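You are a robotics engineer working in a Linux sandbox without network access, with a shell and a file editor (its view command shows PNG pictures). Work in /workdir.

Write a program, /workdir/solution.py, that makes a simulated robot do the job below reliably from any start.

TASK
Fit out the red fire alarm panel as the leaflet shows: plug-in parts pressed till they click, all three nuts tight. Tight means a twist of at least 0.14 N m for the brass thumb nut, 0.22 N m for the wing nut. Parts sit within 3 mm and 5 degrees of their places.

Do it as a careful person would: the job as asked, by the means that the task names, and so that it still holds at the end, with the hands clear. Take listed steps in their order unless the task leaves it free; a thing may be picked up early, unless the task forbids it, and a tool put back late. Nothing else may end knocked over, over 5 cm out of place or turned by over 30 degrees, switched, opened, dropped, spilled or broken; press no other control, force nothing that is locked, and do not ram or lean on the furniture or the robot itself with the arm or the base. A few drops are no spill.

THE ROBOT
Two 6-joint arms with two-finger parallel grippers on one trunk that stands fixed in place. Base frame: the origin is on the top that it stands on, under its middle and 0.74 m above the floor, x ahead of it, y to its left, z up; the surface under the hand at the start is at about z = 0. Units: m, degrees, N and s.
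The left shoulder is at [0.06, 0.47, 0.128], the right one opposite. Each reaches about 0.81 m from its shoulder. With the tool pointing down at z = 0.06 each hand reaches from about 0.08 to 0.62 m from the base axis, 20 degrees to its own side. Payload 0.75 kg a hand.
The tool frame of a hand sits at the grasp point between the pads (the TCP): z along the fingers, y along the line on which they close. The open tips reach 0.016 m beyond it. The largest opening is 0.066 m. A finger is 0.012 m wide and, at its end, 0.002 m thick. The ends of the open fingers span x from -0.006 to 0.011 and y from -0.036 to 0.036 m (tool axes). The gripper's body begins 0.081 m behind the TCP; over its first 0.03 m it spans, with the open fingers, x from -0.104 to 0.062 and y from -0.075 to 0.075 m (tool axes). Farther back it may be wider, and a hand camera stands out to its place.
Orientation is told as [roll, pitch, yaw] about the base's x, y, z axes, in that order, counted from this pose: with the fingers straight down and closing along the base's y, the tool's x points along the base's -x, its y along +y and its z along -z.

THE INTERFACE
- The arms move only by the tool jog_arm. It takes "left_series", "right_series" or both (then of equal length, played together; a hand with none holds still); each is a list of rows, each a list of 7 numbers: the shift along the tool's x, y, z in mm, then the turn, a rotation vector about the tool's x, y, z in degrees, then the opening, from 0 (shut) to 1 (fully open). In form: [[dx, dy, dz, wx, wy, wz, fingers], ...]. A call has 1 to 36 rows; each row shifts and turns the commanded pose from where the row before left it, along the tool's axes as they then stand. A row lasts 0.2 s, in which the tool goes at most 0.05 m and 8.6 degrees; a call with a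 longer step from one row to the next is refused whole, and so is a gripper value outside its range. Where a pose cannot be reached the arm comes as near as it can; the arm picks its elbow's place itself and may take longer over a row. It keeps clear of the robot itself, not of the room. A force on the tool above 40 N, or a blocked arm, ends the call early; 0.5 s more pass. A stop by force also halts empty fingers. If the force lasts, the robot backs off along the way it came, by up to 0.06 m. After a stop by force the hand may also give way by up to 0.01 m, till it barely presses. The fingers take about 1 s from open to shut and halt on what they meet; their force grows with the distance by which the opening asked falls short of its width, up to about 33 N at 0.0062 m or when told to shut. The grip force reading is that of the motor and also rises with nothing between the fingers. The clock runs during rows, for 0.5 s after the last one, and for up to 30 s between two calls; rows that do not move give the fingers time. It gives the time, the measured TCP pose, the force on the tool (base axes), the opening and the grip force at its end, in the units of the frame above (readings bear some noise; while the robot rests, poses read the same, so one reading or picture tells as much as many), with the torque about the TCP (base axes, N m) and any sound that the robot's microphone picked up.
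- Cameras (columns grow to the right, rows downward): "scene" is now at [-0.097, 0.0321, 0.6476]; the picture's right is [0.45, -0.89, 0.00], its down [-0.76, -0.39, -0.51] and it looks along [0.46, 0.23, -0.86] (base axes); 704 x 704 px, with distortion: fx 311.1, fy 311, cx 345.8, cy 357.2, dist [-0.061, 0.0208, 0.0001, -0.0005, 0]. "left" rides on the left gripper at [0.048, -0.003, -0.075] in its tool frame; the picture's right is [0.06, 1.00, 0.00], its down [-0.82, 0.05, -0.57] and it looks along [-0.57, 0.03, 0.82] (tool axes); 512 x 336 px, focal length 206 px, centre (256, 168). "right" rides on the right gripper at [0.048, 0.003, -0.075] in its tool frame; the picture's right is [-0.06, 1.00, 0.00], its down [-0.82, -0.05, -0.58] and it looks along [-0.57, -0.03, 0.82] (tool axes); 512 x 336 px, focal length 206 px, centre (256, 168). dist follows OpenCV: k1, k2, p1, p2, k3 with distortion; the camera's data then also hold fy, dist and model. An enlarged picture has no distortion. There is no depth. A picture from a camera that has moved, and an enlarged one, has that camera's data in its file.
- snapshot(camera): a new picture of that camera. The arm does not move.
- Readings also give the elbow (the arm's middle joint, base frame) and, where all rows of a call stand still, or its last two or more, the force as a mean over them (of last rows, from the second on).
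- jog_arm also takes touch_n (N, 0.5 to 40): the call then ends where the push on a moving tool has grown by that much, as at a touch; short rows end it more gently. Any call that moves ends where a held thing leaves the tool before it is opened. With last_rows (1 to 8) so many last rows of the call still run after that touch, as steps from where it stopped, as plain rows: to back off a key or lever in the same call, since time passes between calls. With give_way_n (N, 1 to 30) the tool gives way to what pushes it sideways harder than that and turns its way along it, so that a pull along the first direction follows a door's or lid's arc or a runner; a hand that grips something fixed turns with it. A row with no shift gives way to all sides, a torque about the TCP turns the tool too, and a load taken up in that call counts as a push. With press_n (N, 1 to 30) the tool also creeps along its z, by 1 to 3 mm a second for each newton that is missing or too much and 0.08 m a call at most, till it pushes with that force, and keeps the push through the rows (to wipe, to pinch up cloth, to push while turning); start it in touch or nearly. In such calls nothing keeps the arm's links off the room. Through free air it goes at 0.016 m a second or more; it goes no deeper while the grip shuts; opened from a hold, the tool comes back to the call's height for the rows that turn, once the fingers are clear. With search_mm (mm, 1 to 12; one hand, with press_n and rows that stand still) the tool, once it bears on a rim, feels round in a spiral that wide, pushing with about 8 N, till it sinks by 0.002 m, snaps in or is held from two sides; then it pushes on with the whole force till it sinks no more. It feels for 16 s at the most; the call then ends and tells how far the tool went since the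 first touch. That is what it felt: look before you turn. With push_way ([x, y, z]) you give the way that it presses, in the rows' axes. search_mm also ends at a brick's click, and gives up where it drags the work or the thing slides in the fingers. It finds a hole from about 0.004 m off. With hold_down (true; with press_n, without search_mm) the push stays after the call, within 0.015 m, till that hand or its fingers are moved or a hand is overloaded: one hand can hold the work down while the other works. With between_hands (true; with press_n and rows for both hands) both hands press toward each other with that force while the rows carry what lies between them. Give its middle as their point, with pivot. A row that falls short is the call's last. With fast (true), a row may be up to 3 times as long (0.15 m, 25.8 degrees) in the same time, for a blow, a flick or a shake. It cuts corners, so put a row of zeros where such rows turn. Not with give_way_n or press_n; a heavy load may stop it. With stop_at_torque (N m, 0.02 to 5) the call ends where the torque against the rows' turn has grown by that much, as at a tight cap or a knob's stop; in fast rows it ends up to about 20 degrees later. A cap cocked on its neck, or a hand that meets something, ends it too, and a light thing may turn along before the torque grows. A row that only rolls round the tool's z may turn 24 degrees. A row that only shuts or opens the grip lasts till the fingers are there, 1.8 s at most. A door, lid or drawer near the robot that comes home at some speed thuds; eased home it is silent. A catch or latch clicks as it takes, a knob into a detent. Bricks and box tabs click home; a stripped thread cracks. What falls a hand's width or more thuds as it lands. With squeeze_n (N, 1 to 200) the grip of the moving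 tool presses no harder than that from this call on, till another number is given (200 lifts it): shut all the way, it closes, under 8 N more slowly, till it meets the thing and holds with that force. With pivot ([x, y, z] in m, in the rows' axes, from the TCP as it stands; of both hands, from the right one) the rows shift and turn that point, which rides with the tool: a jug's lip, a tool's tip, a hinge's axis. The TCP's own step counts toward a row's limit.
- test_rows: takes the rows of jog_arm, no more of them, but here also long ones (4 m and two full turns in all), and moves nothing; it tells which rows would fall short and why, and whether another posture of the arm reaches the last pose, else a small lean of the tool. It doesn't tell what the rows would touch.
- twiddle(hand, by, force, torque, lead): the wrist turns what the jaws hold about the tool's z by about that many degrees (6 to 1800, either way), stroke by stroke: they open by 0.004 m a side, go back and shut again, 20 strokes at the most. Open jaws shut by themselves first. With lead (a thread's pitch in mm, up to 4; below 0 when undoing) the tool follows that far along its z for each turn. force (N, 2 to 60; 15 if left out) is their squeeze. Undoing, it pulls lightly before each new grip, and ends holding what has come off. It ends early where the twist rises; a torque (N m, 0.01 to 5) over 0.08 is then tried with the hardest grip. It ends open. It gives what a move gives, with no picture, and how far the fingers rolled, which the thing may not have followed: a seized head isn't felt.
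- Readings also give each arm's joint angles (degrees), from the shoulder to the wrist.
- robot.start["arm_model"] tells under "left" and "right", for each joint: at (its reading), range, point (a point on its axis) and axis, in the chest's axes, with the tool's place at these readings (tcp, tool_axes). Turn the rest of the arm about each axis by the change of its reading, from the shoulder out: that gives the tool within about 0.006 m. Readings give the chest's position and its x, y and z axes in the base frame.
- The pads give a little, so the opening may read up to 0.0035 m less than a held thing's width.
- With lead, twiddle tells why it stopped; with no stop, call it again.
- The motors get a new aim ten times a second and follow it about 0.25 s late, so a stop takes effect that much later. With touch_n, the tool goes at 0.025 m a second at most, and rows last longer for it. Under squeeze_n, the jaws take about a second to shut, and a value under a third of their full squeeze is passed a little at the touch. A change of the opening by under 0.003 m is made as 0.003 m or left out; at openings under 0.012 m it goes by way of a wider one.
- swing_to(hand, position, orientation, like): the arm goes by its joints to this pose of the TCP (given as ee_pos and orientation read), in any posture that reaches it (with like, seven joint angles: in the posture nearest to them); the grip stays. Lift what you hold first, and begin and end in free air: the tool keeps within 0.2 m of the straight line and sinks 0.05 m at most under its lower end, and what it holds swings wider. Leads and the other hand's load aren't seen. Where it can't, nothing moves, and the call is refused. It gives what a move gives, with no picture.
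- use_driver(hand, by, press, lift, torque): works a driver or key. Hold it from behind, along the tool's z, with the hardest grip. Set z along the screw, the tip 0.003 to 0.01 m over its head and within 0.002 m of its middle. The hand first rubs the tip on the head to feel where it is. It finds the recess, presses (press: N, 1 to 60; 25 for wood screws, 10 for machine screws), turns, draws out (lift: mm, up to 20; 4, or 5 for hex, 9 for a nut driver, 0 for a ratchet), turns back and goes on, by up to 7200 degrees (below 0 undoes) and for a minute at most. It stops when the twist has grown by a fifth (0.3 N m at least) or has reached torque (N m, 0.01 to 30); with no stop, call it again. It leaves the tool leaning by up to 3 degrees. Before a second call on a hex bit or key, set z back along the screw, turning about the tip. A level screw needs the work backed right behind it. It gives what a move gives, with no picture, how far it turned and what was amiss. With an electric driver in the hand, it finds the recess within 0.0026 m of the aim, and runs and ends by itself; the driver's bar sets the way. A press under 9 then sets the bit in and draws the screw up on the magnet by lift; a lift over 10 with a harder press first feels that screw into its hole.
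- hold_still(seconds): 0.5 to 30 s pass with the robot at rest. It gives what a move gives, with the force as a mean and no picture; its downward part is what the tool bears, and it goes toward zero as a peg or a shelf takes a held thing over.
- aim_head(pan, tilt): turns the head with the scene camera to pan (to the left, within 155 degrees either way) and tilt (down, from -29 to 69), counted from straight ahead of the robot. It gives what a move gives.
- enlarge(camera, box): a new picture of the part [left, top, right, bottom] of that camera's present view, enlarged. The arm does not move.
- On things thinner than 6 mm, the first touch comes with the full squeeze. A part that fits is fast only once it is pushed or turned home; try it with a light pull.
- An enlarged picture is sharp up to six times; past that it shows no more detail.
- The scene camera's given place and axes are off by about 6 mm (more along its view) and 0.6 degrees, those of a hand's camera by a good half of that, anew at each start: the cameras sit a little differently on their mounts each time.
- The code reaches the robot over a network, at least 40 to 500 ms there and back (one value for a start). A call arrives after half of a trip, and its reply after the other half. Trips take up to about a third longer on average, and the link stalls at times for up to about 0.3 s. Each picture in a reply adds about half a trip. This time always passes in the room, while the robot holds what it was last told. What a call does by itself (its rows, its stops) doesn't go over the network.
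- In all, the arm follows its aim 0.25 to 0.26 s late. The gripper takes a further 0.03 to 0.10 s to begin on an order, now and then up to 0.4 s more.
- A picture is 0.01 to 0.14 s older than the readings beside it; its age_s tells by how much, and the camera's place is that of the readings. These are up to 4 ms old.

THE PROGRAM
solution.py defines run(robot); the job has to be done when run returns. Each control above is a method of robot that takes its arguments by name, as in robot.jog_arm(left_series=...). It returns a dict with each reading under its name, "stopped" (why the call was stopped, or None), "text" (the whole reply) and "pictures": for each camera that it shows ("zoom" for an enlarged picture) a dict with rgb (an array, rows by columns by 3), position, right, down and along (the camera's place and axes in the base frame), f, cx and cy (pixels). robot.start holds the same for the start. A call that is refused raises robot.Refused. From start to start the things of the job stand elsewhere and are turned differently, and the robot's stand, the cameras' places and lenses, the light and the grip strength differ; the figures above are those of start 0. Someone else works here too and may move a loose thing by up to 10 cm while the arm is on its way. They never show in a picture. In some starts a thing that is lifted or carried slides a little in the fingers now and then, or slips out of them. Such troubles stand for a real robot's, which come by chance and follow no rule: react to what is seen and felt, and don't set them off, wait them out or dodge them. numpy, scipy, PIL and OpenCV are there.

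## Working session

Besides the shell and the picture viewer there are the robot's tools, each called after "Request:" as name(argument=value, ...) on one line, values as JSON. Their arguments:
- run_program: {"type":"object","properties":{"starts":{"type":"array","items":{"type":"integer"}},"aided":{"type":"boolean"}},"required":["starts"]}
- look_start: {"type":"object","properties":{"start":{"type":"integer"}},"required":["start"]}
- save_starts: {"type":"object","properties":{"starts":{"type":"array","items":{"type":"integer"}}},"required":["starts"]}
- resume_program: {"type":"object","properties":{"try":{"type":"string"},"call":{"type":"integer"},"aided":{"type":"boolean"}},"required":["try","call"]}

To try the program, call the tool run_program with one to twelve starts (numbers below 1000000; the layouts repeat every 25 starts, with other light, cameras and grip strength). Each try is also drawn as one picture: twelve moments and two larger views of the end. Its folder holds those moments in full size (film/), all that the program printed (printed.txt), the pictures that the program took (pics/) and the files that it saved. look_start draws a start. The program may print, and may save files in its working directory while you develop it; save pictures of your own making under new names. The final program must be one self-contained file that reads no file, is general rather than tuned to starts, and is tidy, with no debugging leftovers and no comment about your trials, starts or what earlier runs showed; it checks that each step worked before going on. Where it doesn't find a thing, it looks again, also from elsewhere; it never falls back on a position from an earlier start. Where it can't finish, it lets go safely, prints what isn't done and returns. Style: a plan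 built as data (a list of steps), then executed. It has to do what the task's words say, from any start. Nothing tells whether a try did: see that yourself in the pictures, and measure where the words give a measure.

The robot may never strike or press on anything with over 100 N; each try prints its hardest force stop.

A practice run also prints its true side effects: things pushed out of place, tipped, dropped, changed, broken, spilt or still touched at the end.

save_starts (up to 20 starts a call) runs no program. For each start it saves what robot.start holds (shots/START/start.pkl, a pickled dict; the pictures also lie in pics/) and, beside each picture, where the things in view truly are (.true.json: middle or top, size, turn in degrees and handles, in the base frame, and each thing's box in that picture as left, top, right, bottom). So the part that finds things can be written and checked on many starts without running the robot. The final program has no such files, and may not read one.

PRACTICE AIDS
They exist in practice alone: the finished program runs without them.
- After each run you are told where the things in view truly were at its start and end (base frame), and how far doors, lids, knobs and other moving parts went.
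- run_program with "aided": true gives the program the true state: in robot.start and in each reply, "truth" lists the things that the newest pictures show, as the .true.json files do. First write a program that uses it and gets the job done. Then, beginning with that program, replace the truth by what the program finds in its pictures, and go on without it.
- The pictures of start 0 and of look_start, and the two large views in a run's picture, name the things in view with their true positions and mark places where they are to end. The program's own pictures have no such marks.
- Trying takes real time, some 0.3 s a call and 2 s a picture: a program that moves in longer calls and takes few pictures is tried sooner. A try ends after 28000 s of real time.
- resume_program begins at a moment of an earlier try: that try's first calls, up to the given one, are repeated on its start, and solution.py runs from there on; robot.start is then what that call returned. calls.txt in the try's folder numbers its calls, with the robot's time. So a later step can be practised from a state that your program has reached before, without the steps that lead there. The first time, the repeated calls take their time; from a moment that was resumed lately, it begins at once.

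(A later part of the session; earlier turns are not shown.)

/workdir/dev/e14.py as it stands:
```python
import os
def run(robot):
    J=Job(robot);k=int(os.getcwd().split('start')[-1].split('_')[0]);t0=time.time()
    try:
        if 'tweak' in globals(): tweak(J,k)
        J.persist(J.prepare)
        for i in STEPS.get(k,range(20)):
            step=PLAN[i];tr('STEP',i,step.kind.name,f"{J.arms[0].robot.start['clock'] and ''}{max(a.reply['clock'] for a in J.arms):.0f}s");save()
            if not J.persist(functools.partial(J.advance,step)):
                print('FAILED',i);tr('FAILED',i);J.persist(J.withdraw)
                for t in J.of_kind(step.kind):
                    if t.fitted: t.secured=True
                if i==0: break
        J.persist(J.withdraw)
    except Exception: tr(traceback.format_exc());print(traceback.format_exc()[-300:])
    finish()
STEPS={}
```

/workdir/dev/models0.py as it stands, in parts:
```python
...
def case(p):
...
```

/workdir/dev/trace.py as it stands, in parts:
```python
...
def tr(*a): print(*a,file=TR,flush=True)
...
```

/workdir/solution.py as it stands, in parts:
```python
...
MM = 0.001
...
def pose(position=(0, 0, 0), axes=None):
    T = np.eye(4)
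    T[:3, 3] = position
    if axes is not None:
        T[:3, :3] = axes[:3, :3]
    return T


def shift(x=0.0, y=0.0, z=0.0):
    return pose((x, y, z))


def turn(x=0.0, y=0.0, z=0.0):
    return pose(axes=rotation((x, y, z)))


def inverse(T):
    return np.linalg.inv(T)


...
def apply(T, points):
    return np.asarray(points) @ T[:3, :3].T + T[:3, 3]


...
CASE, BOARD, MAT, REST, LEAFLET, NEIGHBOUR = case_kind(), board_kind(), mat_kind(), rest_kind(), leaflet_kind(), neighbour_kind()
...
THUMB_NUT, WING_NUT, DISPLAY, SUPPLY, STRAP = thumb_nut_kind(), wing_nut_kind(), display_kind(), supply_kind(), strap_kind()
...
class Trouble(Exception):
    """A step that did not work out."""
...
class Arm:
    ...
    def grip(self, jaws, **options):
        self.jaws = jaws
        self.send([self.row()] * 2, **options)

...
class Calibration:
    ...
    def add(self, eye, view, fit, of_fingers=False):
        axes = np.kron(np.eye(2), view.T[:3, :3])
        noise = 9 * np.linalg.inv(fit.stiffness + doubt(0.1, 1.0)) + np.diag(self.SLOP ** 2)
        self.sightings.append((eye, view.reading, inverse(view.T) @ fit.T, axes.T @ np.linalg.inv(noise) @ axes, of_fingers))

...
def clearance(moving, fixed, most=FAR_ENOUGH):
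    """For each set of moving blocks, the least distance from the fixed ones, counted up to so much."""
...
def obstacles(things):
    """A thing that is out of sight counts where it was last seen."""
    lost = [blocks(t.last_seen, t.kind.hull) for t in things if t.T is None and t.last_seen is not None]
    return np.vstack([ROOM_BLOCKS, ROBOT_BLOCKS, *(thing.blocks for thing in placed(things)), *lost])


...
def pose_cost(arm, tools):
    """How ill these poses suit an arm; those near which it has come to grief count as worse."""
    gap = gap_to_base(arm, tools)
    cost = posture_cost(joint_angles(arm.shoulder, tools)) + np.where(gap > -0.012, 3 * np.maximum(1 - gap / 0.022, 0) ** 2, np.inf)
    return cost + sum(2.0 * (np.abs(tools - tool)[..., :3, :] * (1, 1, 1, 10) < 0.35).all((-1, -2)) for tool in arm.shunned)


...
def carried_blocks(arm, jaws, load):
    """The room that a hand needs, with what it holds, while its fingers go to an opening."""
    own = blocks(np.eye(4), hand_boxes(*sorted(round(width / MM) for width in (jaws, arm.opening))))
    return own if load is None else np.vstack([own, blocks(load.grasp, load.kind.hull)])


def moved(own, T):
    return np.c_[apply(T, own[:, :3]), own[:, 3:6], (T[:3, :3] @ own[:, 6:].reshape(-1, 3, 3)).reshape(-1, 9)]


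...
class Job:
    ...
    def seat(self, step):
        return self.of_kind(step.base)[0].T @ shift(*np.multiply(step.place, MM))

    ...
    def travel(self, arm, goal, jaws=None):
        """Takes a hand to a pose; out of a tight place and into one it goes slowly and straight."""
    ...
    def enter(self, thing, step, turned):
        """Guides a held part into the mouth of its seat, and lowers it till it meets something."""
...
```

```bash
cd /workdir && cat src/f_arm.py
```

```text
# ---------------------------------------------------------------------------
# The arms: soft joints with friction, whose readings are corrected by a calibration.
# ---------------------------------------------------------------------------

FULL_OPENING = 0.066
FRICTION = np.array([0.13, 0.49, 0.36, 0.14, 0.2, 0.15]) * DEG    # a moving joint trails its aim by this,
FRICTION_BY_SAG = np.array([0, 0.455, 0, 0, 0, 0])                # by this share of its sag
GIVE = np.array([0.4, 0.42, 0.27, 0.7, 0.8, 3.5]) * DEG           # and by this for each N m of load
LEAST_TURN = np.array([0.02, 0.04, 0.03, 0.05, 0.05, 0.12]) * DEG
COST_OF_TURNING_BACK = np.array([0.3, 8, 1.5, 0.5, 0.5, 0.1])
ROW_LIMITS = np.array([0.0495, 8.5 * DEG])
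MOST_ROWS = 36
HARDEST_PUSH = 37.0


class Trouble(Exception):
    """A step that did not work out."""


def zoom_box(pixel, half_height, width, height):
    """The part of a picture round a pixel, of the picture's own shape."""
    half = np.array([width / height, 1]) * np.clip(half_height, height / 12, height / 2)
    middle = np.clip(pixel, half, np.array([width, height]) - half)
    return [float(v) for v in (*(middle - half), *(middle + half))]


class Arm:
    ERRORS = np.r_[[5 * MM] * 3, [0.4 * DEG] * 2, [1 * DEG] * 3, [3 * DEG] * 3, [3.5 * MM] * 3, [0.35 * DEG] * 3]

    def __init__(self, robot, side):
        start = robot.start
        self.robot, self.side = robot, side
        self.given_shoulder = pose(np.add(start["chest position"], start["arm_model"][side]["point"][1]))
        self.lens = start["pictures"][side]
        self.bias, self.strain, self.pressure, self.clicked, self.shunned = np.zeros(6), 0.0, 0.0, False, []
        self.take(start)
        self.given_mount = inverse(self.read) @ camera_pose(self.lens)
        self.set_errors(np.zeros(len(self.ERRORS)))
        self.aim, self.aim_known, self.jaws = self.read, False, self.opening

    def set_errors(self, errors):
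        """Shift and lean of the shoulder, zeros of the joints, shift and turn of the camera's mount."""
        self.errors = errors
        self.shoulder = nudged(self.given_shoulder, np.r_[errors[:5], 0])
        self.zeros = errors[5:11]
        self.mount = nudged(self.given_mount, errors[11:])

    def camera(self, reading):
        return tool_pose(self.shoulder, reading + self.zeros) @ self.mount

    def error_rates(self, reading, point):
        """The step that each error gives to a thing at this point which is fixed to the camera."""
        q = reading + self.zeros
        tool = tool_pose(self.shoulder, q)
        joints = joint_rates(self.shoulder, q)
        joints[:3] += np.cross(joints[3:].T, point - tool[:3, 3]).T
        mount = lever(point - (tool @ self.mount)[:3, 3]) @ np.kron(np.eye(2), tool[:3, :3])
        return np.c_[lever(point - self.shoulder[:3, 3])[:, :5], joints, mount]

    @property
    def joints(self):
        return self.reading + self.zeros

    @property
    def twist(self):
        """The torque with which the wrist turns the tool about its own z."""
        return -float(self.torque @ self.read[:3, 2])

    @property
    def tool(self):
        return tool_pose(self.shoulder, self.joints)

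    def take(self, reply):
        axes = Rotation.from_euler("xyz", reply[self.side + "_orientation"], degrees=True).as_matrix() @ TOOL_DOWN
        self.set_read(pose(reply[self.side + "_ee_pos"], axes))
        self.opening = reply[self.side + "_opening"]
        self.force = np.array(reply.get(self.side + "_mean force", reply[self.side + "_force"]))
        self.torque = np.array(reply[self.side + "_ft_torque"])
        self.reply, self.lens_to_read = self.listen(reply), None

    def listen(self, reply):
        """Notes a part's snapping home, and its popping out again."""
        for sound in re.findall("snap|click|pop", " ".join(str(value) for key, value in reply.items() if "hear" in key)):
            self.clicked = sound != "pop"
        return reply

    def set_read(self, T):
        self.read, self.reading = T, joint_angles(self.given_shoulder, T)

    @staticmethod
    def sag(q):
        """How far above a joint its aim lies when friction plays no part."""
        upper_arm, forearm, hand = np.sin([q[1] + 0.2, q[1] + q[2], q[1] + q[2] + q[4]])
        return np.array([0, -0.51 - 1.08 * upper_arm - 0.19 * forearm - 0.14 * hand, -0.41 * forearm, 0, 0, 0]) * DEG

    def friction(self, q):
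        return FRICTION + FRICTION_BY_SAG * np.abs(self.sag(q))

    def slack(self):
        return joint_angles(self.given_shoulder, self.aim) - self.reading - self.sag(self.reading) - self.bias - self.strain

    def lose_aim(self):
        """After a call that has moved the commanded pose by itself."""
        self.aim, self.aim_known, self.strain, self.pressure = self.read, False, 0.0, 0.0

    def swing(self, q):
        """Goes to joints that are near by, after which the commanded pose is known exactly."""
        aim = tool_pose(self.given_shoulder, q - self.zeros + self.sag(q))
        angles = Rotation.from_matrix(aim[:3, :3] @ TOOL_DOWN).as_euler("xyz", degrees=True)
        like = np.insert(q * ((-1, 1, 1, -1, 1, -1) if self.side == "left" else 1) / DEG, 2, 0)
        try:
            self.take(self.robot.swing_to(hand=self.side, position=aim[:3, 3].tolist(), orientation=angles.tolist(),
                                          like=like.tolist()))
        except self.robot.Refused:
            return
        self.aim, self.aim_known, self.bias, self.strain, self.pressure = aim, True, np.zeros(6), 0.0, 0.0
        if self.reply["stopped"]:
            self.lose_aim()

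    def send(self, rows, **options):
        self.take(self.robot.jog_arm(**{self.side + "_series": rows}, **options))
        if self.reply["stopped"] or any("out of reach" in key for key in self.reply):
            self.lose_aim()
            return False
        return True

    def row(self, step=(0,) * 6):
        return [*map(float, step), float(np.clip(self.jaws / FULL_OPENING, 0, 1))]

    def holds(self, width, leeway=5):
        return max(width - leeway, 1.5) < self.opening / MM < width + 3

    def grip(self, jaws, **options):
        self.jaws = jaws
        self.send([self.row()] * 2, **options)

    def follow(self, path, push=None, learn=True, rest=1, loose=False, **options):
        """Takes the joints through a list of angles, one to a row, making up for friction and sag.

        push lists a force for each row which the tool is to exert there; loose leaves no pull on the joints.
        Tells whether all rows ran."""
        if not self.aim_known:
            self.swing(self.joints)
        start, slack = self.reading, self.slack()
        here, aim, rows, travel = start, self.aim, [], np.zeros(6)
        for i, q in enumerate(path):
            step = q - self.zeros - here
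            step = step * (np.abs(step) > LEAST_TURN)
            here, travel = here + step, np.where(step * travel < 0, 0, travel) + step
            slack = np.where(step != 0, np.sign(step) * self.friction(here), slack) * (not loose)
            strain = 0 if push is None else GIVE * (joint_rates(self.shoulder, q)[:3].T @ push[i])
            change = difference(tool_pose(self.given_shoulder, here + self.sag(here) + self.bias + slack + strain), aim)
            count = max(1, math.ceil(max(np.linalg.norm(change.reshape(2, 3), axis=1) / ROW_LIMITS)))
            for _ in range(count):
                local = (change.reshape(2, 3) @ aim[:3, :3]) / count
                rows.append(self.row([*local[0] / MM, *local[1] / DEG]))
                aim = aim @ pose(local[0], rotation(local[1]))
        rows += [self.row()] * rest
        if not all(self.send(rows[i:i + MOST_ROWS], **options) for i in range(0, len(rows), MOST_ROWS)):
            return False
        self.aim, self.strain, self.pressure = aim, strain, 0.0 if push is None else -push[-1][2]
        if learn and push is None:
            slid = (np.abs(travel) > 0.7 * DEG) | ((self.reading - start) * np.sign(travel) > 0.1 * DEG)
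            found, friction = self.slack(), self.friction(here)
            excess = np.where(slid, found - slack, found - np.clip(found, -friction, friction))
            self.bias = np.clip(self.bias + (0.6 if norm(change[:3]) < 6 * MM else 0.3) * excess, -DEG, DEG)
        return True

    def relax(self):
        """Takes the strain off the joints, so that the tool stays where it is when it lets go."""
        self.follow([self.joints], learn=False, loose=True)

    def roll(self, angle, stride=23 * DEG, **options):
        """Turns the last joint alone; tells whether it went all the way."""
        count = min(math.ceil(abs(angle) / stride), MOST_ROWS)
        done = self.send([self.row((0, 0, 0, 0, 0, angle / count / DEG))] * count, **options)
        self.aim = self.aim @ turn(z=angle * done)
        return done

    def steer(self, goal, point=None):
        """The joints for a small move; those with much friction turn back only where the others can't do it."""
        tool, slack = self.tool, self.slack()
        frame = lever(np.zeros(3) if point is None else point - tool[:3, 3])
        frame = frame / np.array([0.2 * MM, 0.2 * MM, 0.7 * MM, 0.35 * DEG, 0.35 * DEG, 0.25 * DEG])[:, None]
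        rates, miss = frame @ joint_rates(self.shoulder, self.joints), frame @ difference(goal, tool)
        choices = []
        for free in itertools.product((1,), (0, 1), (0, 1), (0, 1), (0, 1), (1,)):
            step = np.linalg.lstsq(rates * free, miss, rcond=1e-6)[0] * free
            choices.append((norm(rates @ step - miss) ** 2 + COST_OF_TURNING_BACK @ (step * slack < 0), step))
        return self.joints + min(choices, key=lambda c: c[0])[1]

    def is_at(self, goal, within, point=None):
        """Whether the tool, or a point that rides with it, is so near sideways; in height and turn it may be farther."""
        miss = lever(np.zeros(3) if point is None else point - self.tool[:3, 3]) @ difference(goal, self.tool)
        return norm(miss[:2]) < within and abs(miss[2]) < 2 * within and norm(miss[3:]) < within * 1.6 * DEG / MM

    def go(self, path, **options):
        if not self.follow(path, **options):
            raise Trouble(f"the {self.side} arm was stopped: {self.reply['stopped']}")

    def settle(self, goal, within, point=None, tries=5, learn=True):
        for _ in range(tries):
            if self.is_at(goal, within, point):
                return True
            self.go([self.steer(goal, point)], rest=0, learn=learn)
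        return self.is_at(goal, within, point)

    def lower(self, goal, hold, within, point=lambda: None, stride=2.5 * MM):
        """Sinks to a pose by steps that correct the miss sideways; waits at the height hold till that is small."""
        waits = stalls = 0
        while (left := self.tool[2, 3] - goal[2, 3]) > 0.7 * MM and stalls < 3:
            lined_up = waits > 5 or left < hold - 1.5 * MM or self.is_at(raised(goal, left), within, point())
            height = max(left - stride, 0 if lined_up else min(hold, left))
            self.go([self.steer(raised(goal, height), point())], rest=0, learn=height > hold - 0.5 * MM)
            waits += height > left - 0.7 * MM
            stalls += height <= left - 0.7 * MM < self.tool[2, 3] - goal[2, 3] - 0.4 * MM

    def line(self, goal, start=None, stride=0.025):
        """The joints along a straight move of the tool that slows at its end."""
        start = self.tool if start is None else start
        step = difference(goal, start)
        length, left = max(norm(step[:3]), norm(step[3:]) * 0.2, 1e-6), [0.0]
        while left[-1] + min(stride, 2.5 * MM + 1.5 * left[-1]) < length:
            left.append(left[-1] + min(stride, 2.5 * MM + 1.5 * left[-1]))
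        path = joint_angles(self.shoulder, np.array([nudged(start, step * (1 - d / length)) for d in left[::-1]]))
        if np.isnan(path).any():
            raise Trouble(f"out of the {self.side} arm's reach")
        return list(path)

    def slide(self, goal, stride=0.025, learn=True):
        self.go(self.line(goal, stride=stride), learn=learn)

    def press(self, force, depth=0.0):
        """Bears down with a force, and with that of an aim so much lower; gives how far the tool sank."""
        start = self.tool
        forces = np.linspace(self.pressure, force, 2 + int(abs(force - self.pressure) / 6))[1:]
        self.go([joint_angles(self.shoulder, shift(z=-depth) @ start)] * len(forces), push=-np.outer(forces, UP), rest=2)
        return start[2, 3] - self.tool[2, 3]

    def touch_down(self, most):
        """Sinks till the tool meets something, by so much at the most."""
        while most > 0 and not self.clicked:
            sunk = self.press(2, 2.5 * MM)
            most = most - sunk if sunk > 0.6 * MM else 0

    def press_home(self):
        """Bears down ever harder till there is a click, the arm is near its limit or the tool slips on."""
        floor = self.tool[2, 3] - 5 * MM
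        while not self.clicked and max(norm(self.force) + 1, self.pressure) < HARDEST_PUSH and self.tool[2, 3] > floor:
            self.press(self.pressure + np.clip(0.7 * (HARDEST_PUSH - norm(self.force)), 1, 5), MM)

    def feel_round(self):
        """Feels in a spiral for the hole that the held thing has missed."""
        self.send([self.row()] * 2, press_n=8, search_mm=3, push_way=(-self.read[2, :3]).tolist())
        self.swing(self.joints)

    def sweep(self, goal, start=None):
        """The joints along a move in which they all turn evenly."""
        start = self.joints if start is None else start
        probes = [tool_pose(self.shoulder, start + t * (goal - start)) for t in np.linspace(0, 1, 7)]
        steps = np.array([difference(a, b) for a, b in zip(probes[1:], probes)]).reshape(-1, 2, 3)
        count = max(1, math.ceil(6 * (np.linalg.norm(steps, axis=2) / ROW_LIMITS).max() / 0.93))
        return [start + (goal - start) * (i + 1) / count for i in range(count)]

    def look(self, point=None, radius=None, screens=()):
        """A picture from the hand's camera: the whole view, or so far round a point."""
        if point is None:
            picture = self.listen(self.robot.snapshot(camera=self.side))["pictures"][self.side]
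        else:
            wide = View(self.lens, self.camera(self.reading))
            box = zoom_box(wide.pixels(point), wide.f * radius / wide.depth(point), wide.width, wide.height)
            picture = self.listen(self.robot.enlarge(camera=self.side, box=box))["pictures"]["zoom"]
        lens = camera_pose(picture)
        if self.lens_to_read is None:
            self.lens_to_read = inverse(lens) @ self.read
        self.set_read(lens @ self.lens_to_read)
        fingers = finger_screen(round(self.opening / MM))
        view = View(picture, self.camera(self.reading), [(fingers, self.tool), *screens])
        view.reading = self.reading
        return view
```

```bash
cd /workdir && cat src/j_planning.py
```

```text
# ---------------------------------------------------------------------------
# Planning: which hand takes a thing how, and where it is set down for a new grasp if one will not do.
# ---------------------------------------------------------------------------

ROOM_BLOCKS = blocks(np.eye(4), spans([(-500, 1000, -1500, 1500, -100, 0), (735, 1000, -1500, 1500, 0, 1000),
                                       span(-30, 0, 140, 100, 60, 700)]))
EASY_LOW, EASY_HIGH = np.array([[-170, -100, 29, -125, 15, -168], [170, 68.5, 148, 125, 120, 168]]) * DEG
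EASE = np.array([10, 6, 30, 70, 20, 25]) * DEG
UNEASE = np.array([1, 1, 3, 2, 1, 1])
MOST_TILT = 50 * DEG
HOVER = 0.04
SPARE_OPENING = 7
COST_OF_SETTING_DOWN, COST_OF_STANDING_A_CARD, COST_OF_PUTTING_BACK = 3.0, 5.0, 15.0
WIDE_BERTH, COST_OF_SHORTFALL = 0.03, 0.12 / MM
FOLDS = np.array([(-5, 100, 0, 85), (-33, 105, 0, 108)]) * DEG    # the middle joints of an arm that is drawn in
DETOURS = np.array([(-45, -20, 70, -40, 40, -160), (45, 25, 110, 40, 100, 160)]) * DEG
HAND_CORNERS = np.array([(0, 33, -20, 1000), (0, -33, -20, 1000), (-108, 0, -110, 1000)]) * MM
EYE = (0.048, 0, -0.075)    # about where a hand's camera is in the tool's frame


def obstacles(things):
    """A thing that is out of sight counts where it was last seen."""
    lost = [blocks(t.last_seen, t.kind.hull) for t in things if t.T is None and t.last_seen is not None]
    return np.vstack([ROOM_BLOCKS, ROBOT_BLOCKS, *(thing.blocks for thing in placed(things)), *lost])


def opening_for(width):
    """How far the fingers open, in millimetres, to take or leave something so wide."""
    return min(max(width + SPARE_OPENING, 13), FULL_OPENING / MM)


def tilts(tools):
    return np.arccos(np.clip(-tools[..., 2, 2], -1, 1))


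def ways_to_set_down(thing, askew):
    """Upright, or as it lies; one that cannot be stood up in one move may go on another face.

    A wing nut rights itself from a lean, and lies still only on its wings' ends."""
    kind, now = thing.kind, levelled(thing.T)
    lying = bool(now[2, 2] < 0.5)
    if kind is WING_NUT:
        return [UPRIGHT, turn(x=34 * DEG), ON_WINGS] + [thing.T] * (lying and askew)
    roundabout = lying and (now[2, 2] < -0.5 or all(abs(now[2, axis]) > 0.5 for axis, _, _ in kind.grips if axis < 2) and kind.turns < 3)
    return [UPRIGHT] + [now] * lying + [rest for rest in kind.rests if abs(rest[2, 2]) < 0.5 and roundabout]


def posture_cost(q):
    room = np.nan_to_num(np.minimum(q - EASY_LOW, EASY_HIGH - q), nan=-1)
    return np.where((room > 0).all(-1), np.maximum(1 - room / EASE, 0) ** 2 @ UNEASE, np.inf)


def gap_to_base(arm, tools):
    """About how much nearer to its own base an arm would let its hand come."""
    points = tools[..., :3, :] @ HAND_CORNERS.T - np.r_[arm.shoulder[:2, 3], 0.02][:, None]
    return np.linalg.norm(points, axis=-2).min(-1) - 0.146


def pose_cost(arm, tools):
    """How ill these poses suit an arm; those near which it has come to grief count as worse."""
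    gap = gap_to_base(arm, tools)
    cost = posture_cost(joint_angles(arm.shoulder, tools)) + np.where(gap > -0.012, 3 * np.maximum(1 - gap / 0.022, 0) ** 2, np.inf)
    return cost + sum(2.0 * (np.abs(tools - tool)[..., :3, :] * (1, 1, 1, 10) < 0.35).all((-1, -2)) for tool in arm.shunned)


def reach_cost(arm, tools):
    return pose_cost(arm, tools) + pose_cost(arm, raised(tools, HOVER)) + (tilts(tools) / MOST_TILT) ** 2


def crowding_cost(tools, widths, fixed, least=0.5 * MM, rises=(0, 0.015, HOVER)):
    """How near the hand comes to other things on its way down to these poses; what lies beneath it counts less."""
    beneath = (fixed[:, 3:5].min(1) > 0.045) & (fixed[:, 2] + fixed[:, 5] < 0.02)
    gap, lowest = np.zeros((2, len(tools)))
    for width in np.unique(widths):
        boxes, these = hand_boxes(width, opening_for(width)), widths == width
        gap[these] = np.min([clearance(blocks(raised(tools[these], z), boxes), fixed[~beneath]) for z in rises], 0)
        lowest[these] = clearance(blocks(tools[these], boxes), fixed[beneath])
    free, gap = (gap > least) & (lowest > least - 0.5 * MM), np.minimum(gap, lowest + 3 * MM)
    return np.where(free, 2.5 * np.maximum(1 - gap / (5 * MM), 0) ** 2 + 0.5 * (1 - gap / FAR_ENOUGH), np.inf)


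@functools.lru_cache(maxsize=None)
def grasps_of(kind):
    """The tool's poses in a thing's own frame, the widths gripped there, and the cost of each grasp.

    A card is best held so that the hand's camera sees its face, and nothing by a width that the fingers barely span."""
    rows, depths = [], {WING_NUT: (7, 4), CARD: (2.5, 1, -0.5, -2)}.get(kind, (2.5, 1, -0.5))
    for axis, width, spots in kind.grips:
        flips = (1, -1) if kind.turns == 1 or axis == 2 else (1,)
        for spot, angle, flip, depth in itertools.product(spots, range(0, 360, 15), flips, depths):
            y = flip * np.eye(3)[axis]
            z = rotation(y * angle * DEG) @ np.eye(3)[axis - 1]
            tool = pose(np.multiply(spot, MM), np.c_[np.cross(y, z), y, z])
            tool = tool @ shift(-PAD_MIDDLE, 0, depth * MM - TIP)
            edge_on = max(1 - abs(unit(apply(tool, EYE) - kind.middle)[0]) / 0.38, 0) if kind is CARD else 0
            tight = opening_for(width) < width + SPARE_OPENING
            rows.append((tool, width, 0.15 * (4 - depth) + 1.5 * norm(spot[:2]) * MM / kind.size.max() + 5 * edge_on + 6 * tight))
    tools, widths, costs = map(np.array, zip(*rows))
    own = blocks(np.eye(4), kind.hull)
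    free = np.array([clearance(blocks(tool[None], hand_boxes(w + 1, opening_for(w))), own)[0] > 0 for tool, w in zip(tools, widths)])
    return tools[free], widths[free], costs[free]


def clear_spots(things, kind):
    """Spots where a thing can be set down, within reach of both hands and of each."""
    grid = np.array(list(itertools.product(np.arange(0.08, 0.5, 0.02), np.arange(-0.4, 0.41, 0.02), [0])))
    whole_case = [blocks(t.T, spans([span(0, 0, 300, 220, 0, 30)])) for t in placed(things) if t.kind is CASE]
    radius, fixed = norm(kind.size[:2]) / 2 + 4 * MM, np.vstack([obstacles(things), *whole_case])
    grid[:, 2] = [ground_at(things, point) for point in grid]
    probes = np.array([pose(point) for point in grid])
    rim = np.array(circle(0, 0, 2 * radius, 0, 8))
    level = [point[2] < 8 * MM and all(abs(ground_at(things, point + p) - point[2]) < MM for p in rim) for point in grid]
    cost = np.where(level, 0.0, np.inf)
    for weight, spare, low in ((np.inf, 0, 2), (2, 15, 8), (1, 35, 15), (0.5, 80, 45)):
        side = 2 * (radius / MM + spare)
        cost += np.where(clearance(blocks(probes, spans([span(0, 0, side, side, low, 150)])), fixed) > 0, 0, weight)
    spots = []
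    for wish in ((0.17, 0), (0.2, 0), (0.22, 0.15), (0.22, -0.15)):
        best = np.argmin(cost + np.linalg.norm((grid[:, :2] - wish) * (5, 20), axis=1))
        spots += [grid[best]] * bool(np.isfinite(cost[best]))
        cost[np.linalg.norm(grid - grid[best], axis=1) < 0.05] = np.inf
    return spots


class Route:
    """The cheapest chain of grasps that takes a thing from where it is to its seat or, with no seat, out of the way.

    With askew, it may begin with a grasp that is not square to the thing's faces and serves only to fetch it."""

    def __init__(self, arms, things, thing, seat=None, tilt_cost=0, askew=False):
        self.arms, self.thing, self.kind = arms, thing, thing.kind
        self.others = [t for t in things if t is not thing]
        self.fixed = obstacles(self.others)
        self.tools, self.widths, self.own_cost = grasps_of(self.kind)
        self.skewed = np.zeros(len(self.tools), bool)
        lying = shift(z=max(0, ground_at(self.others, thing.middle) - apply(thing.T, self.kind.corners)[:, 2].min())) @ thing.T
        if self.kind is WING_NUT and lying[2, 2] < 0.5:
            self.add_grounded_grasps(lying)
        if thing.holder:
            self.add_grasps(inverse(thing.grasp)[None], [thing.width], [0], thing.askew)
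        elif askew:
            self.add_skewed_grasps(lying)
        self.held = np.arange(len(self.tools)) < bool(thing.holder)
        self.least_gaps = np.where(self.held, -1.5 * MM, 0.5 * MM)
        self.seat, self.stations, self.station_costs = seat, [], np.zeros((0, len(arms), len(self.tools)))
        self.seat_costs = np.full((len(arms), len(self.tools)), np.inf)
        if thing.holder:
            self.first_costs = self.seat_costs.copy()
            self.first_costs[arms.index(thing.holder), 0] = 0
        else:
            self.first_costs, variants = self.site_costs(lying, as_found=True)
        if seat is not None:
            self.seat_costs = self.site_costs(seat)[0] + self.unsteadiness() + tilt_cost * (tilts(self.tools) / (45 * DEG)) ** 2
        self.solve()
        if self.cost > COST_OF_SETTING_DOWN + 1 + self.first_costs.min():
            self.add_stations()
        self.works = bool(np.isfinite(self.cost))
        self.arm, self.width, self.askew = arms[self.first[0]], self.widths[self.first[1]], self.skewed[self.first[1]]
        if not thing.holder:
            self.grasp = inverse(self.kind.likenesses[variants[self.first]] @ self.tools[self.first[1]])

    def add_grasps(self, tools, widths, costs, skewed):
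        self.tools, self.widths, self.own_cost = np.vstack([tools, self.tools]), np.r_[widths, self.widths], np.r_[costs, self.own_cost]
        self.skewed = np.r_[np.full(len(tools), skewed), self.skewed]

    def add_skewed_grasps(self, T):
        """Adds grasps from every side that a hand can reach, with the fingertips clear of the ground."""
        angles = list(itertools.product(range(0, 360, 10), range(-48, 49, 8), (-24, -12, -6, 0, 6, 12, 24)))
        axes, corners = Rotation.from_euler("ZYX", angles, degrees=True).as_matrix() @ TOOL_DOWN, apply(T, self.kind.corners)
        for axis, _, spots in self.kind.grips:
            skews = np.arccos(np.minimum(np.abs(axes[:, :, 1] @ T[:3, axis]), 1)) * (self.kind.turns < 3 or axis == 2)
            for spot in apply(T, np.multiply(spots, MM)):
                tools = np.array([pose(spot, R) for R in axes]) @ shift(-PAD_MIDDLE, 0, 2.5 * MM - TIP)
                widths = 2 * np.ceil(np.abs(axes[:, :, 1] @ (corners - spot).T).max(1) / MM)
                slope, heel = np.abs(axes[:, 2, 1]) * (widths / 2 + 5.5) * MM, np.abs(axes[:, 2, 0]) * 5.5 * MM
                tips = np.maximum(spot[2] - 2 * MM, corners[:, 2].min() + slope + heel + 1.5 * MM)
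                tools[:, 2, 3] += tips - (spot[2] - 2 * MM)
                keep = (skews < 40 * DEG) & (widths < 58) & (tilts(tools) < MOST_TILT) & (tips + slope - heel < corners[:, 2].max() - 3 * MM)
                keep[keep] = np.isfinite(np.min([reach_cost(arm, tools[keep]) for arm in self.arms], 0))
                self.add_grasps(inverse(T) @ tools[keep], widths[keep], 2 + (skews[keep] / (15 * DEG)) ** 2, True)

    def add_grounded_grasps(self, T):
        """Adds grasps that take a lying wing nut however it has rolled, with a fingertip down on the ground."""
        across, ground, middle = unit(T[:3, 0] * (1, 1, 0.7)), apply(T, self.kind.corners)[:, 2].min(), apply(T, (0, 0, 0.011))
        for y, pitch in itertools.product((across, -across), np.arange(-48, 49, 8) * DEG):
            down = unit(y * y[2] - UP)
            z = rotation(y * pitch) @ down
            tool = pose(axes=np.c_[np.cross(y, z), y, z])
            toe = apply(tool, (PAD_MIDDLE + np.clip(-20 * tool[2, 0], -5.7, 6) * MM, 0, TIP))
            tool[:3, 3] = middle + down * (ground + (1.1 + 24.5 * abs(y[2])) * MM - middle[2]) / down[2] - toe
            self.add_grasps((inverse(T) @ tool)[None], [35.5], [0.8 + abs(y[2]) * (4 + 30 * pitch ** 2)], False)

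    def unsteadiness(self):
        """How readily the thing swivels in each grasp when it meets its seat."""
        off_middle = np.linalg.norm((self.tools @ (PAD_MIDDLE, 0, TIP, 1))[:, :2], axis=1)
        return np.where(self.skewed, np.inf, (off_middle / 0.04) ** 4 + 8 * (self.kind is WING_NUT) * (self.widths > 30))

    def turning_cost(self, T):
        """A thing that is held askew cannot be turned over."""
        return np.where(self.skewed & (T[2, :3] @ self.thing.T[2, :3] < 0.8), np.inf, 0)

    def site_costs(self, T, as_found=False):
        """The cost of each grasp for each arm at a pose of the thing, and which of its likenesses that is for."""
        tools = (T @ self.kind.likenesses)[:, None] @ self.tools
        costs = np.full((len(self.arms), *tools.shape[:2]), np.inf)
        upright = tilts(tools) < (MOST_TILT if T[2, 3] < 0.07 else 80 * DEG) + 8 * DEG * self.held
        for cost, arm in zip(costs, self.arms):
            cost[upright] = reach_cost(arm, tools[upright])
            if as_found:
                cost[upright] += 0.15 * np.nan_to_num(np.abs(joint_angles(arm.shoulder, tools[upright]) - arm.joints)).max(1)
        usable = np.isfinite(costs).any(0)
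        grasp = np.nonzero(usable)[1]
        costs[:, usable] += crowding_cost(tools[usable], self.widths[grasp], self.fixed, self.least_gaps[grasp])
        return costs.min(1) + self.own_cost + self.turning_cost(T), costs.argmin(1)

    def add_stations(self):
        """Adds places to set the thing down; those that the route uses are then weighed with the things round them."""
        kind, tables, weighed, spots = self.kind, [], set(), clear_spots(self.others, self.kind)
        for rest in ways_to_set_down(self.thing, bool(self.skewed.any())):
            lying = kind.resting(rest, 0, 0, 0)
            tools = (lying @ kind.likenesses)[:, None] @ self.tools
            variant, grasp = np.nonzero(tilts(tools) < MOST_TILT + 8 * DEG * self.held)
            low = crowding_cost(tools[variant, grasp], self.widths[grasp], ROOM_BLOCKS[:1], self.least_gaps[grasp], (0,))
            low += COST_OF_STANDING_A_CARD / 2 * (kind is CARD and lying[2, 2] > 0.5)
            variant, grasp, low = (a[np.isfinite(low)] for a in (variant, grasp, low))
            for spot, yaw in itertools.product(spots, range(0, 360 // (kind.turns if rest is UPRIGHT else 1), 30)):
                place = pose(spot) @ turn(z=yaw * DEG)
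                table = np.full(self.seat_costs.shape, np.inf)
                for row, arm in zip(table, self.arms):
                    np.minimum.at(row, grasp, reach_cost(arm, place @ tools[variant, grasp]) + low)
                self.stations.append(place @ lying)
                tables.append(table + self.own_cost + self.turning_cost(lying))
        if self.thing.holder and self.seat is None:
            weighed.add(len(tables))
            self.stations.append(self.as_taken())
            tables.append(self.first_costs + COST_OF_PUTTING_BACK)
        self.station_costs = np.array(tables).reshape(-1, *self.seat_costs.shape)
        for _ in range(40):
            unweighed = set(self.solve()) - weighed
            if not unweighed:
                break
            for i in unweighed:
                self.station_costs[i] = np.maximum(self.station_costs[i], self.site_costs(self.stations[i])[0])
            weighed |= unweighed

    def as_taken(self):
        """The held thing's pose with the hand back where it took it up."""
        T = self.thing.T @ inverse(self.thing.gripped) @ self.thing.grasp
        before, now = (apply(at, self.kind.corners)[:, 2].min() for at in (self.thing.T, T))
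        return shift(z=max(before - now, 0)) @ T

    def solve(self):
        """Works back from the seat; gives the numbers of the stations on the best route."""
        holding, levels = self.seat_costs, []
        for _ in range(0 if not self.stations else 1 if self.seat is None else 2):
            onward = (self.station_costs + (0 if self.seat is None else holding)).reshape(len(self.stations), -1)
            via = self.station_costs + (onward.min(1) + COST_OF_SETTING_DOWN)[:, None, None]
            levels.append((np.where(via.min(0) < self.seat_costs, via.argmin(0), -1), onward.argmin(1)))
            holding = np.minimum(self.seat_costs, via.min(0))
        total = self.first_costs + holding
        self.cost, self.first = total.min(), np.unravel_index(total.argmin(), total.shape)
        state, used = self.first, []
        for choice, onward in reversed(levels):
            if choice[state] < 0:
                break
            used.append(choice[state])
            state = np.unravel_index(onward[used[-1]], total.shape)
        self.station = self.stations[used[0]] if used else None
        return used

    def next_pose(self):
        """Where the held thing goes next, turned as suits the hand best."""
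        T = self.seat if self.station is None else self.station
        return T @ self.kind.likenesses[self.site_costs(T)[1][self.first]]


class Wrench:
    """The arm that turns a nut on its stud from above, and the first and last angles of its wrist."""

    def __init__(self, arms, others, nut):
        self.nut, (self.width, height, inset) = nut, (15, 3.2, 1.5) if nut.kind is WING_NUT else (20, 7.2, 0.7)
        self.grasp, self.sweep = pose((0, 0, height * MM + TIP), TOOL_DOWN) @ shift(-inset * MM), round(nut.kind.size[0] / MM)
        choices, angles = [], np.linspace(EASY_LOW[5], EASY_HIGH[5], 23) * 0.98
        for arm in arms:
            q = joint_angles(arm.shoulder, nut.T @ self.grasp)
            ease = reach_cost(arm, nut.T @ self.grasp @ turn(z=-q[5])) if np.isfinite(q).all() else np.inf
            if np.isfinite(ease):
                tools = np.array([nut.T @ self.grasp @ turn(z=a - q[5]) for a in angles])
                free = np.isfinite(crowding_cost(tools, np.full(len(tools), self.sweep), obstacles(others), MM, (0,)))
                runs = [[a for a, _ in run] for clear, run in itertools.groupby(zip(angles, free), lambda p: p[1]) if clear]
                choices += [(ease - 0.2 * len(run), arm, run[0], run[-1]) for run in runs if run[-1] - run[0] > 2.2 * math.pi / nut.kind.turns]
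        if not choices:
            raise Trouble(f"the {nut.kind.name} cannot be turned")
        _, self.arm, self.first, self.last = min(choices, key=lambda c: c[0])

    def start(self):
        """The tool's pose at which the next stroke begins."""
        wrist = joint_angles(self.arm.shoulder, self.nut.T @ self.grasp)[5]
        begin = self.first + (wrist - self.first) % (2 * math.pi / self.nut.kind.turns)
        return self.nut.T @ turn(z=wrist - begin) @ self.grasp


def fingertip_on(arms, others, thing):
    """The arm with which shut fingers can bear on the middle of a seated thing's top, and its tool in the thing's frame."""
    top = thing.T @ shift(z=thing.kind.size[2])
    tools = np.array([top @ turn(z=yaw * DEG) @ turn(y=pitch * DEG) @ pose(axes=TOOL_DOWN) @ shift(-PAD_MIDDLE, 0, -TIP)
                      for yaw in range(0, 360, 15) for pitch in (0, -10, 10, -20, 20, -30, 30)])
    costs = np.array([reach_cost(arm, tools) for arm in arms]) + 10 * tilts(tools) ** 2
    costs += crowding_cost(tools, np.zeros(len(tools), int), obstacles(others))
    if not np.isfinite(costs.min()):
        raise Trouble(f"the {thing.kind.name} cannot be pressed")
    arm, tool = np.unravel_index(costs.argmin(), costs.shape)
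    return arms[arm], inverse(thing.T) @ tools[tool]


def overlook(arm, point, things):
    """A pose of the tool from which its camera sees the bench round a point from above, or None."""
    tools = np.array([pose(point) @ turn(z=yaw * DEG) @ turn(y=pitch * DEG) @ pose(axes=TOOL_DOWN) @ shift(z=-0.19)
                      for yaw in range(0, 360, 15) for pitch in (-30, -15, 0, 15, 30)])
    cost = pose_cost(arm, tools) + 2 * tilts(tools) + np.abs(tools[:, 0, 1])
    cost[clearance(blocks(tools, hand_boxes(0, 66) + np.r_[0, 0, 0, [0.015] * 3]), obstacles(things)) < 6 * MM] = np.inf
    return tools[cost.argmin()] if np.isfinite(cost.min()) else None


def outlooks(arm, case):
    """Many different joints at which a hand, high over the bench, has the case in view; from afar if it must be."""
    for slant, farthest in ((45, 400), (65, 480), (75, 600), (80, 750)):
        tools, low, high = [], (-180, -35, -40, -50, -30, 220), (180, slant, 40, 50, 30, farthest)
        for yaw, pitch, roll, x, y, away in np.random.default_rng(0).uniform(low, high, (4000, 6)):
            R = turn(z=yaw * DEG) @ turn(y=pitch * DEG) @ turn(x=roll * DEG) @ pose(axes=TOOL_DOWN)
            tools.append(pose(apply(case, np.array([x, y, 20]) * MM)) @ R @ pose(-arm.mount[:3, 3] - away * MM * np.array([-0.28, 0, 0.96])))
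        tools = np.array(tools)
        tools = tools[pose_cost(arm, tools) < 1]
        hands = blocks(tools, hand_boxes(0, 66))
        low, high = (hands[..., :3] - extents(hands)).min(1), (hands[..., :3] + extents(hands)).max(1)
        tools = tools[(low[:, 2] > 0.125) & (low[:, 0] > 0.08) & (high[:, 0] < 0.5)]
        if len(tools) > 30:
            break
    return list(joint_angles(arm.shoulder, tools[:150]))


def viewpoint(arm, thing, others, near):
    """A pose of the tool, not far from some joints, from which its camera sees a thing's telling faces aslant, or None."""
    tools = []
    for yaw, pitch, slant, away in itertools.product(range(0, 360, 15), (-45, -25, 0, 25), (18, 38), (0.15, 0.2)):
        R = turn(z=yaw * DEG) @ turn(y=pitch * DEG) @ pose(axes=TOOL_DOWN)
        sight = np.array([-math.sin(slant * DEG), 0, math.cos(slant * DEG)])
        tools.append(pose(thing.middle) @ R @ pose(-arm.mount[:3, 3] - (away + thing.kind.size.max() / 3) * sight))
    tools = np.array(tools)
    eyes, q = (tools @ arm.mount)[:, :3, 3], joint_angles(arm.shoulder, tools)
    sights = unit(thing.middle - eyes)
    faces = thing.T[:3, :1] if thing.kind is CARD else thing.T[:3, thing.kind.turns:3] if thing.kind.marked and thing.kind.turns < 3 else UP[:, None]
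    telling = np.abs(sights @ faces).min(1)
    cost = pose_cost(arm, tools) + 0.3 * np.nan_to_num(np.abs(q - near)).max(1) + 8 * np.linalg.norm(eyes - thing.middle, axis=1)
    cost += 8 * np.maximum(0.55 - telling, 0) + 3 * np.abs(sights[:, 2] + 0.8)
    roomy = hand_boxes(0, 66) + np.r_[0, 0, 0, [0.01] * 3]
    order = np.argsort(cost)[:np.isfinite(cost).sum()]
    order = order[clearance(blocks(tools[order], roomy), obstacles([thing, *others])) > 6 * MM][:15]
    spots = apply(thing.T, thing.kind.middle + 0.35 * thing.kind.size * list(itertools.product((-1, 0, 1), repeat=3)))
    for i in order:
        view = View(arm.lens, tools[i] @ arm.mount)
        cost[i] += 6 * np.mean(view.cast(view.pixels(spots), bodies_near(others, thing.middle))[0] < view.depth(spots))
    return tools[order[cost[order].argmin()]] if len(order) else None


def peephole(arm, tool, load, point, fixed):
    """A pose of the tool beside a given one, from which its camera sees a point past the fingers and what they hold."""
    offsets = np.array([spot for away in (20, 30, 40) for spot in circle(0, 0, 2 * away * MM, 0, 12)])
    tools, own = np.array([pose(offset) @ tool for offset in offsets]), carried_blocks(arm, arm.jaws, load)
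    cost = pose_cost(arm, tools) + 30 * np.linalg.norm(offsets, axis=1)
    cost[clearance(np.array([moved(own, T) for T in tools]), fixed) < 6 * MM] = np.inf
    spots = point + np.array([(0, 0, 0), *circle(0, 0, 0.01, 0, 8), *circle(0, 0, 0.02, 0, 8)])
    for i, T in enumerate(tools):
        view = View(arm.lens, T @ arm.mount)
        pixels = view.pixels(spots)
        hidden = view.cast(pixels, [(load.shape, T @ load.grasp), (finger_screen(round(arm.opening / MM)), T)])[1] >= 0
        cost[i] += 10 * np.mean(hidden | ~view.inside(pixels, 15)) + 2 * norm(unit(point - view.T[:3, 3])[:2])
    return tools[cost.argmin()] if np.isfinite(cost.min()) else tool


def carried_blocks(arm, jaws, load):
    """The room that a hand needs, with what it holds, while its fingers go to an opening."""
    own = blocks(np.eye(4), hand_boxes(*sorted(round(width / MM) for width in (jaws, arm.opening))))
    return own if load is None else np.vstack([own, blocks(load.grasp, load.kind.hull)])


def moved(own, T):
    return np.c_[apply(T, own[:, :3]), own[:, 3:6], (T[:3, :3] @ own[:, 6:].reshape(-1, 3, 3)).reshape(-1, 9)]


def headroom(arm, T, own, fixed):
    """The least rise over a pose at which the hand has room all round."""
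    rises = np.arange(0, 0.125, 0.008)
    tools = np.array([shift(z=z) @ T for z in rises])
    within_reach = np.logical_and.accumulate(np.isfinite(posture_cost(joint_angles(arm.shoulder, tools))) | (rises == 0))
    gap = clearance(np.array([moved(own, tool) for tool in tools[within_reach]]), fixed)
    return rises[np.argmax(np.minimum(gap, 11 * MM) - 0.04 * rises[within_reach])]


def travel_path(arm, goal, own, fixed):
    """Joints that take the hand clear of everything to the goal; the farther from both ends, the wider the berth it keeps."""
    def room(joints):
        tools = np.array([tool_pose(arm.shoulder, q) for q in joints])
        return tools[:, :3, 3], np.minimum(clearance(np.array([moved(own, T) for T in tools]), fixed, WIDE_BERTH), gap_to_base(arm, tools) - 0.01)

    def ways_out(q):
        T = tool_pose(arm.shoulder, q)
        lowest, inward = corners_of(moved(own, T))[..., 2].min(), (arm.shoulder[:3, 3] - T[:3, 3]) * (1, 1, 0)
        easier = unit(inward) * np.sign(norm(inward) - 0.3)
        poses = [pose(back * easier + max(height - lowest, 0.01) * UP) @ T for height in (0.07, 0.12, 0.17) for back in (0, 0.03, 0.08)]
        above = [p for p in joint_angles(arm.shoulder, np.array(poses)) if np.isfinite(posture_cost(p))]
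        above.append(q + np.array([0, -1, 0, 0, 1, 0]) * max(0.12 - lowest, 0.02) / 0.5)
        onward = [(p, np.r_[p[0], fold, p[5]]) for p in above for fold in FOLDS]
        onward += [(p, p * (0.75, 1, 1, 1, 1, 1)) for p in [q, *above[::3]] if abs(q[0]) > 50 * DEG]
        return [[q], *([q, p] for p in above), *([q, p, r] if p is not q else [q, r] for p, r in onward)]

    @functools.lru_cache(maxsize=None)
    def shortfall(a, b):
        places, gaps_along = room(np.linspace(a, b, 2 + int(np.abs(np.subtract(b, a) * (20, 20, 15, 8, 8, 5)).max())))
        wanted = np.minimum((end_gaps + 0.2 * np.linalg.norm(places[:, None] - ends, axis=2)).min(1), WIDE_BERTH)
        return np.inf if (gaps_along < np.minimum(wanted, 9 * MM) - 5 * MM).any() else max((wanted - gaps_along).max() - MM, 0)

    def length(stops):
        return sum(0.15 + np.abs((b - a) * (1.5, 3, 2, 1, 1, 1)).max() for a, b in itertools.pairwise(stops))

    def ways():
        outs, backs = ways_out(arm.joints), ways_out(goal)
        yield from sorted(((out, back) for out in outs for back in backs), key=lambda way: length(way[0] + way[1][::-1]))
        for via in np.random.default_rng().uniform(*DETOURS, (150, 6)):
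            via[0] += (arm.joints[0] + goal[0]) / 2
            yield from ((out + [via], back) for out in outs[:4] for back in backs[:4] if best is None)

    (ends, end_gaps), best, least = room([arm.joints, goal]), None, np.inf
    for out, back in ways():
        stops = out + back[::-1]
        legs = [*itertools.pairwise(out), *itertools.pairwise(back), (out[-1], back[-1])]
        costs = (length(stops) + COST_OF_SHORTFALL * shortfall(tuple(a), tuple(b)) for a, b in legs)
        if length(stops) < least and len(costs := list(itertools.takewhile(lambda cost: cost < least, costs))) == len(legs):
            best, least = stops, max(costs)
    if best is None:
        raise Trouble(f"no clear way for the {arm.side} arm")
    return [q for a, b in itertools.pairwise(best) for q in [*arm.sweep(b, a), b]]
```

```bash
cd /workdir && cat > dev/x30.py <<'EOF'

MOST_MISHAPS=6
LOOKOUTS=LOOKOUTS[:1]
STEPS={k:([0,1,2,15] if k%2 else [0,16,17,18,19]) for k in range(200,240)}
def tweak(J,k):
    rng=np.random.default_rng(k);done=set();enter=J.enter
    J.tighten=lambda *a:None
    def dropping(thing,step,turned):
        key=id(thing) if thing.kind is THUMB_NUT else thing.kind
        if thing.kind is BOARD or key in done: return enter(thing,step,turned)
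        done.add(key);arm=thing.holder;over=rng.random()<0.35
        for _ in range(60):
            T=shift(z=step.depth*MM+rng.uniform(.015,.04))@J.seat(step)@turned
            if not over:
                p=apply(J.case.T,(rng.uniform(-.14,.14),rng.uniform(-.1,.1),rng.uniform(.06,.11)))
                T=pose(p,turn(z=rng.uniform(-.6,.6))@T)
            goal=T@inverse(thing.grasp)
            if np.isfinite(pose_cost(arm,goal[None]))[0] and clearance(moved(carried_blocks(arm,arm.opening,thing),goal)[None],obstacles(J.things))[0]>(.002 if over else .02): break
        J.travel(arm,goal)
        tr('DROP',thing.kind.name,'over seat' if over else 'on the way',apply(inverse(J.case.T),T[:3,3])*1000)
        arm.grip(min(arm.opening+.006,.066))
        raise Trouble('let fall')
    J.enter=dropping
EOF
cat src/*.py dev/trace.py dev/e14.py dev/x30.py > solution.py && python3 -c "import solution"
```

```text
(no output)
```

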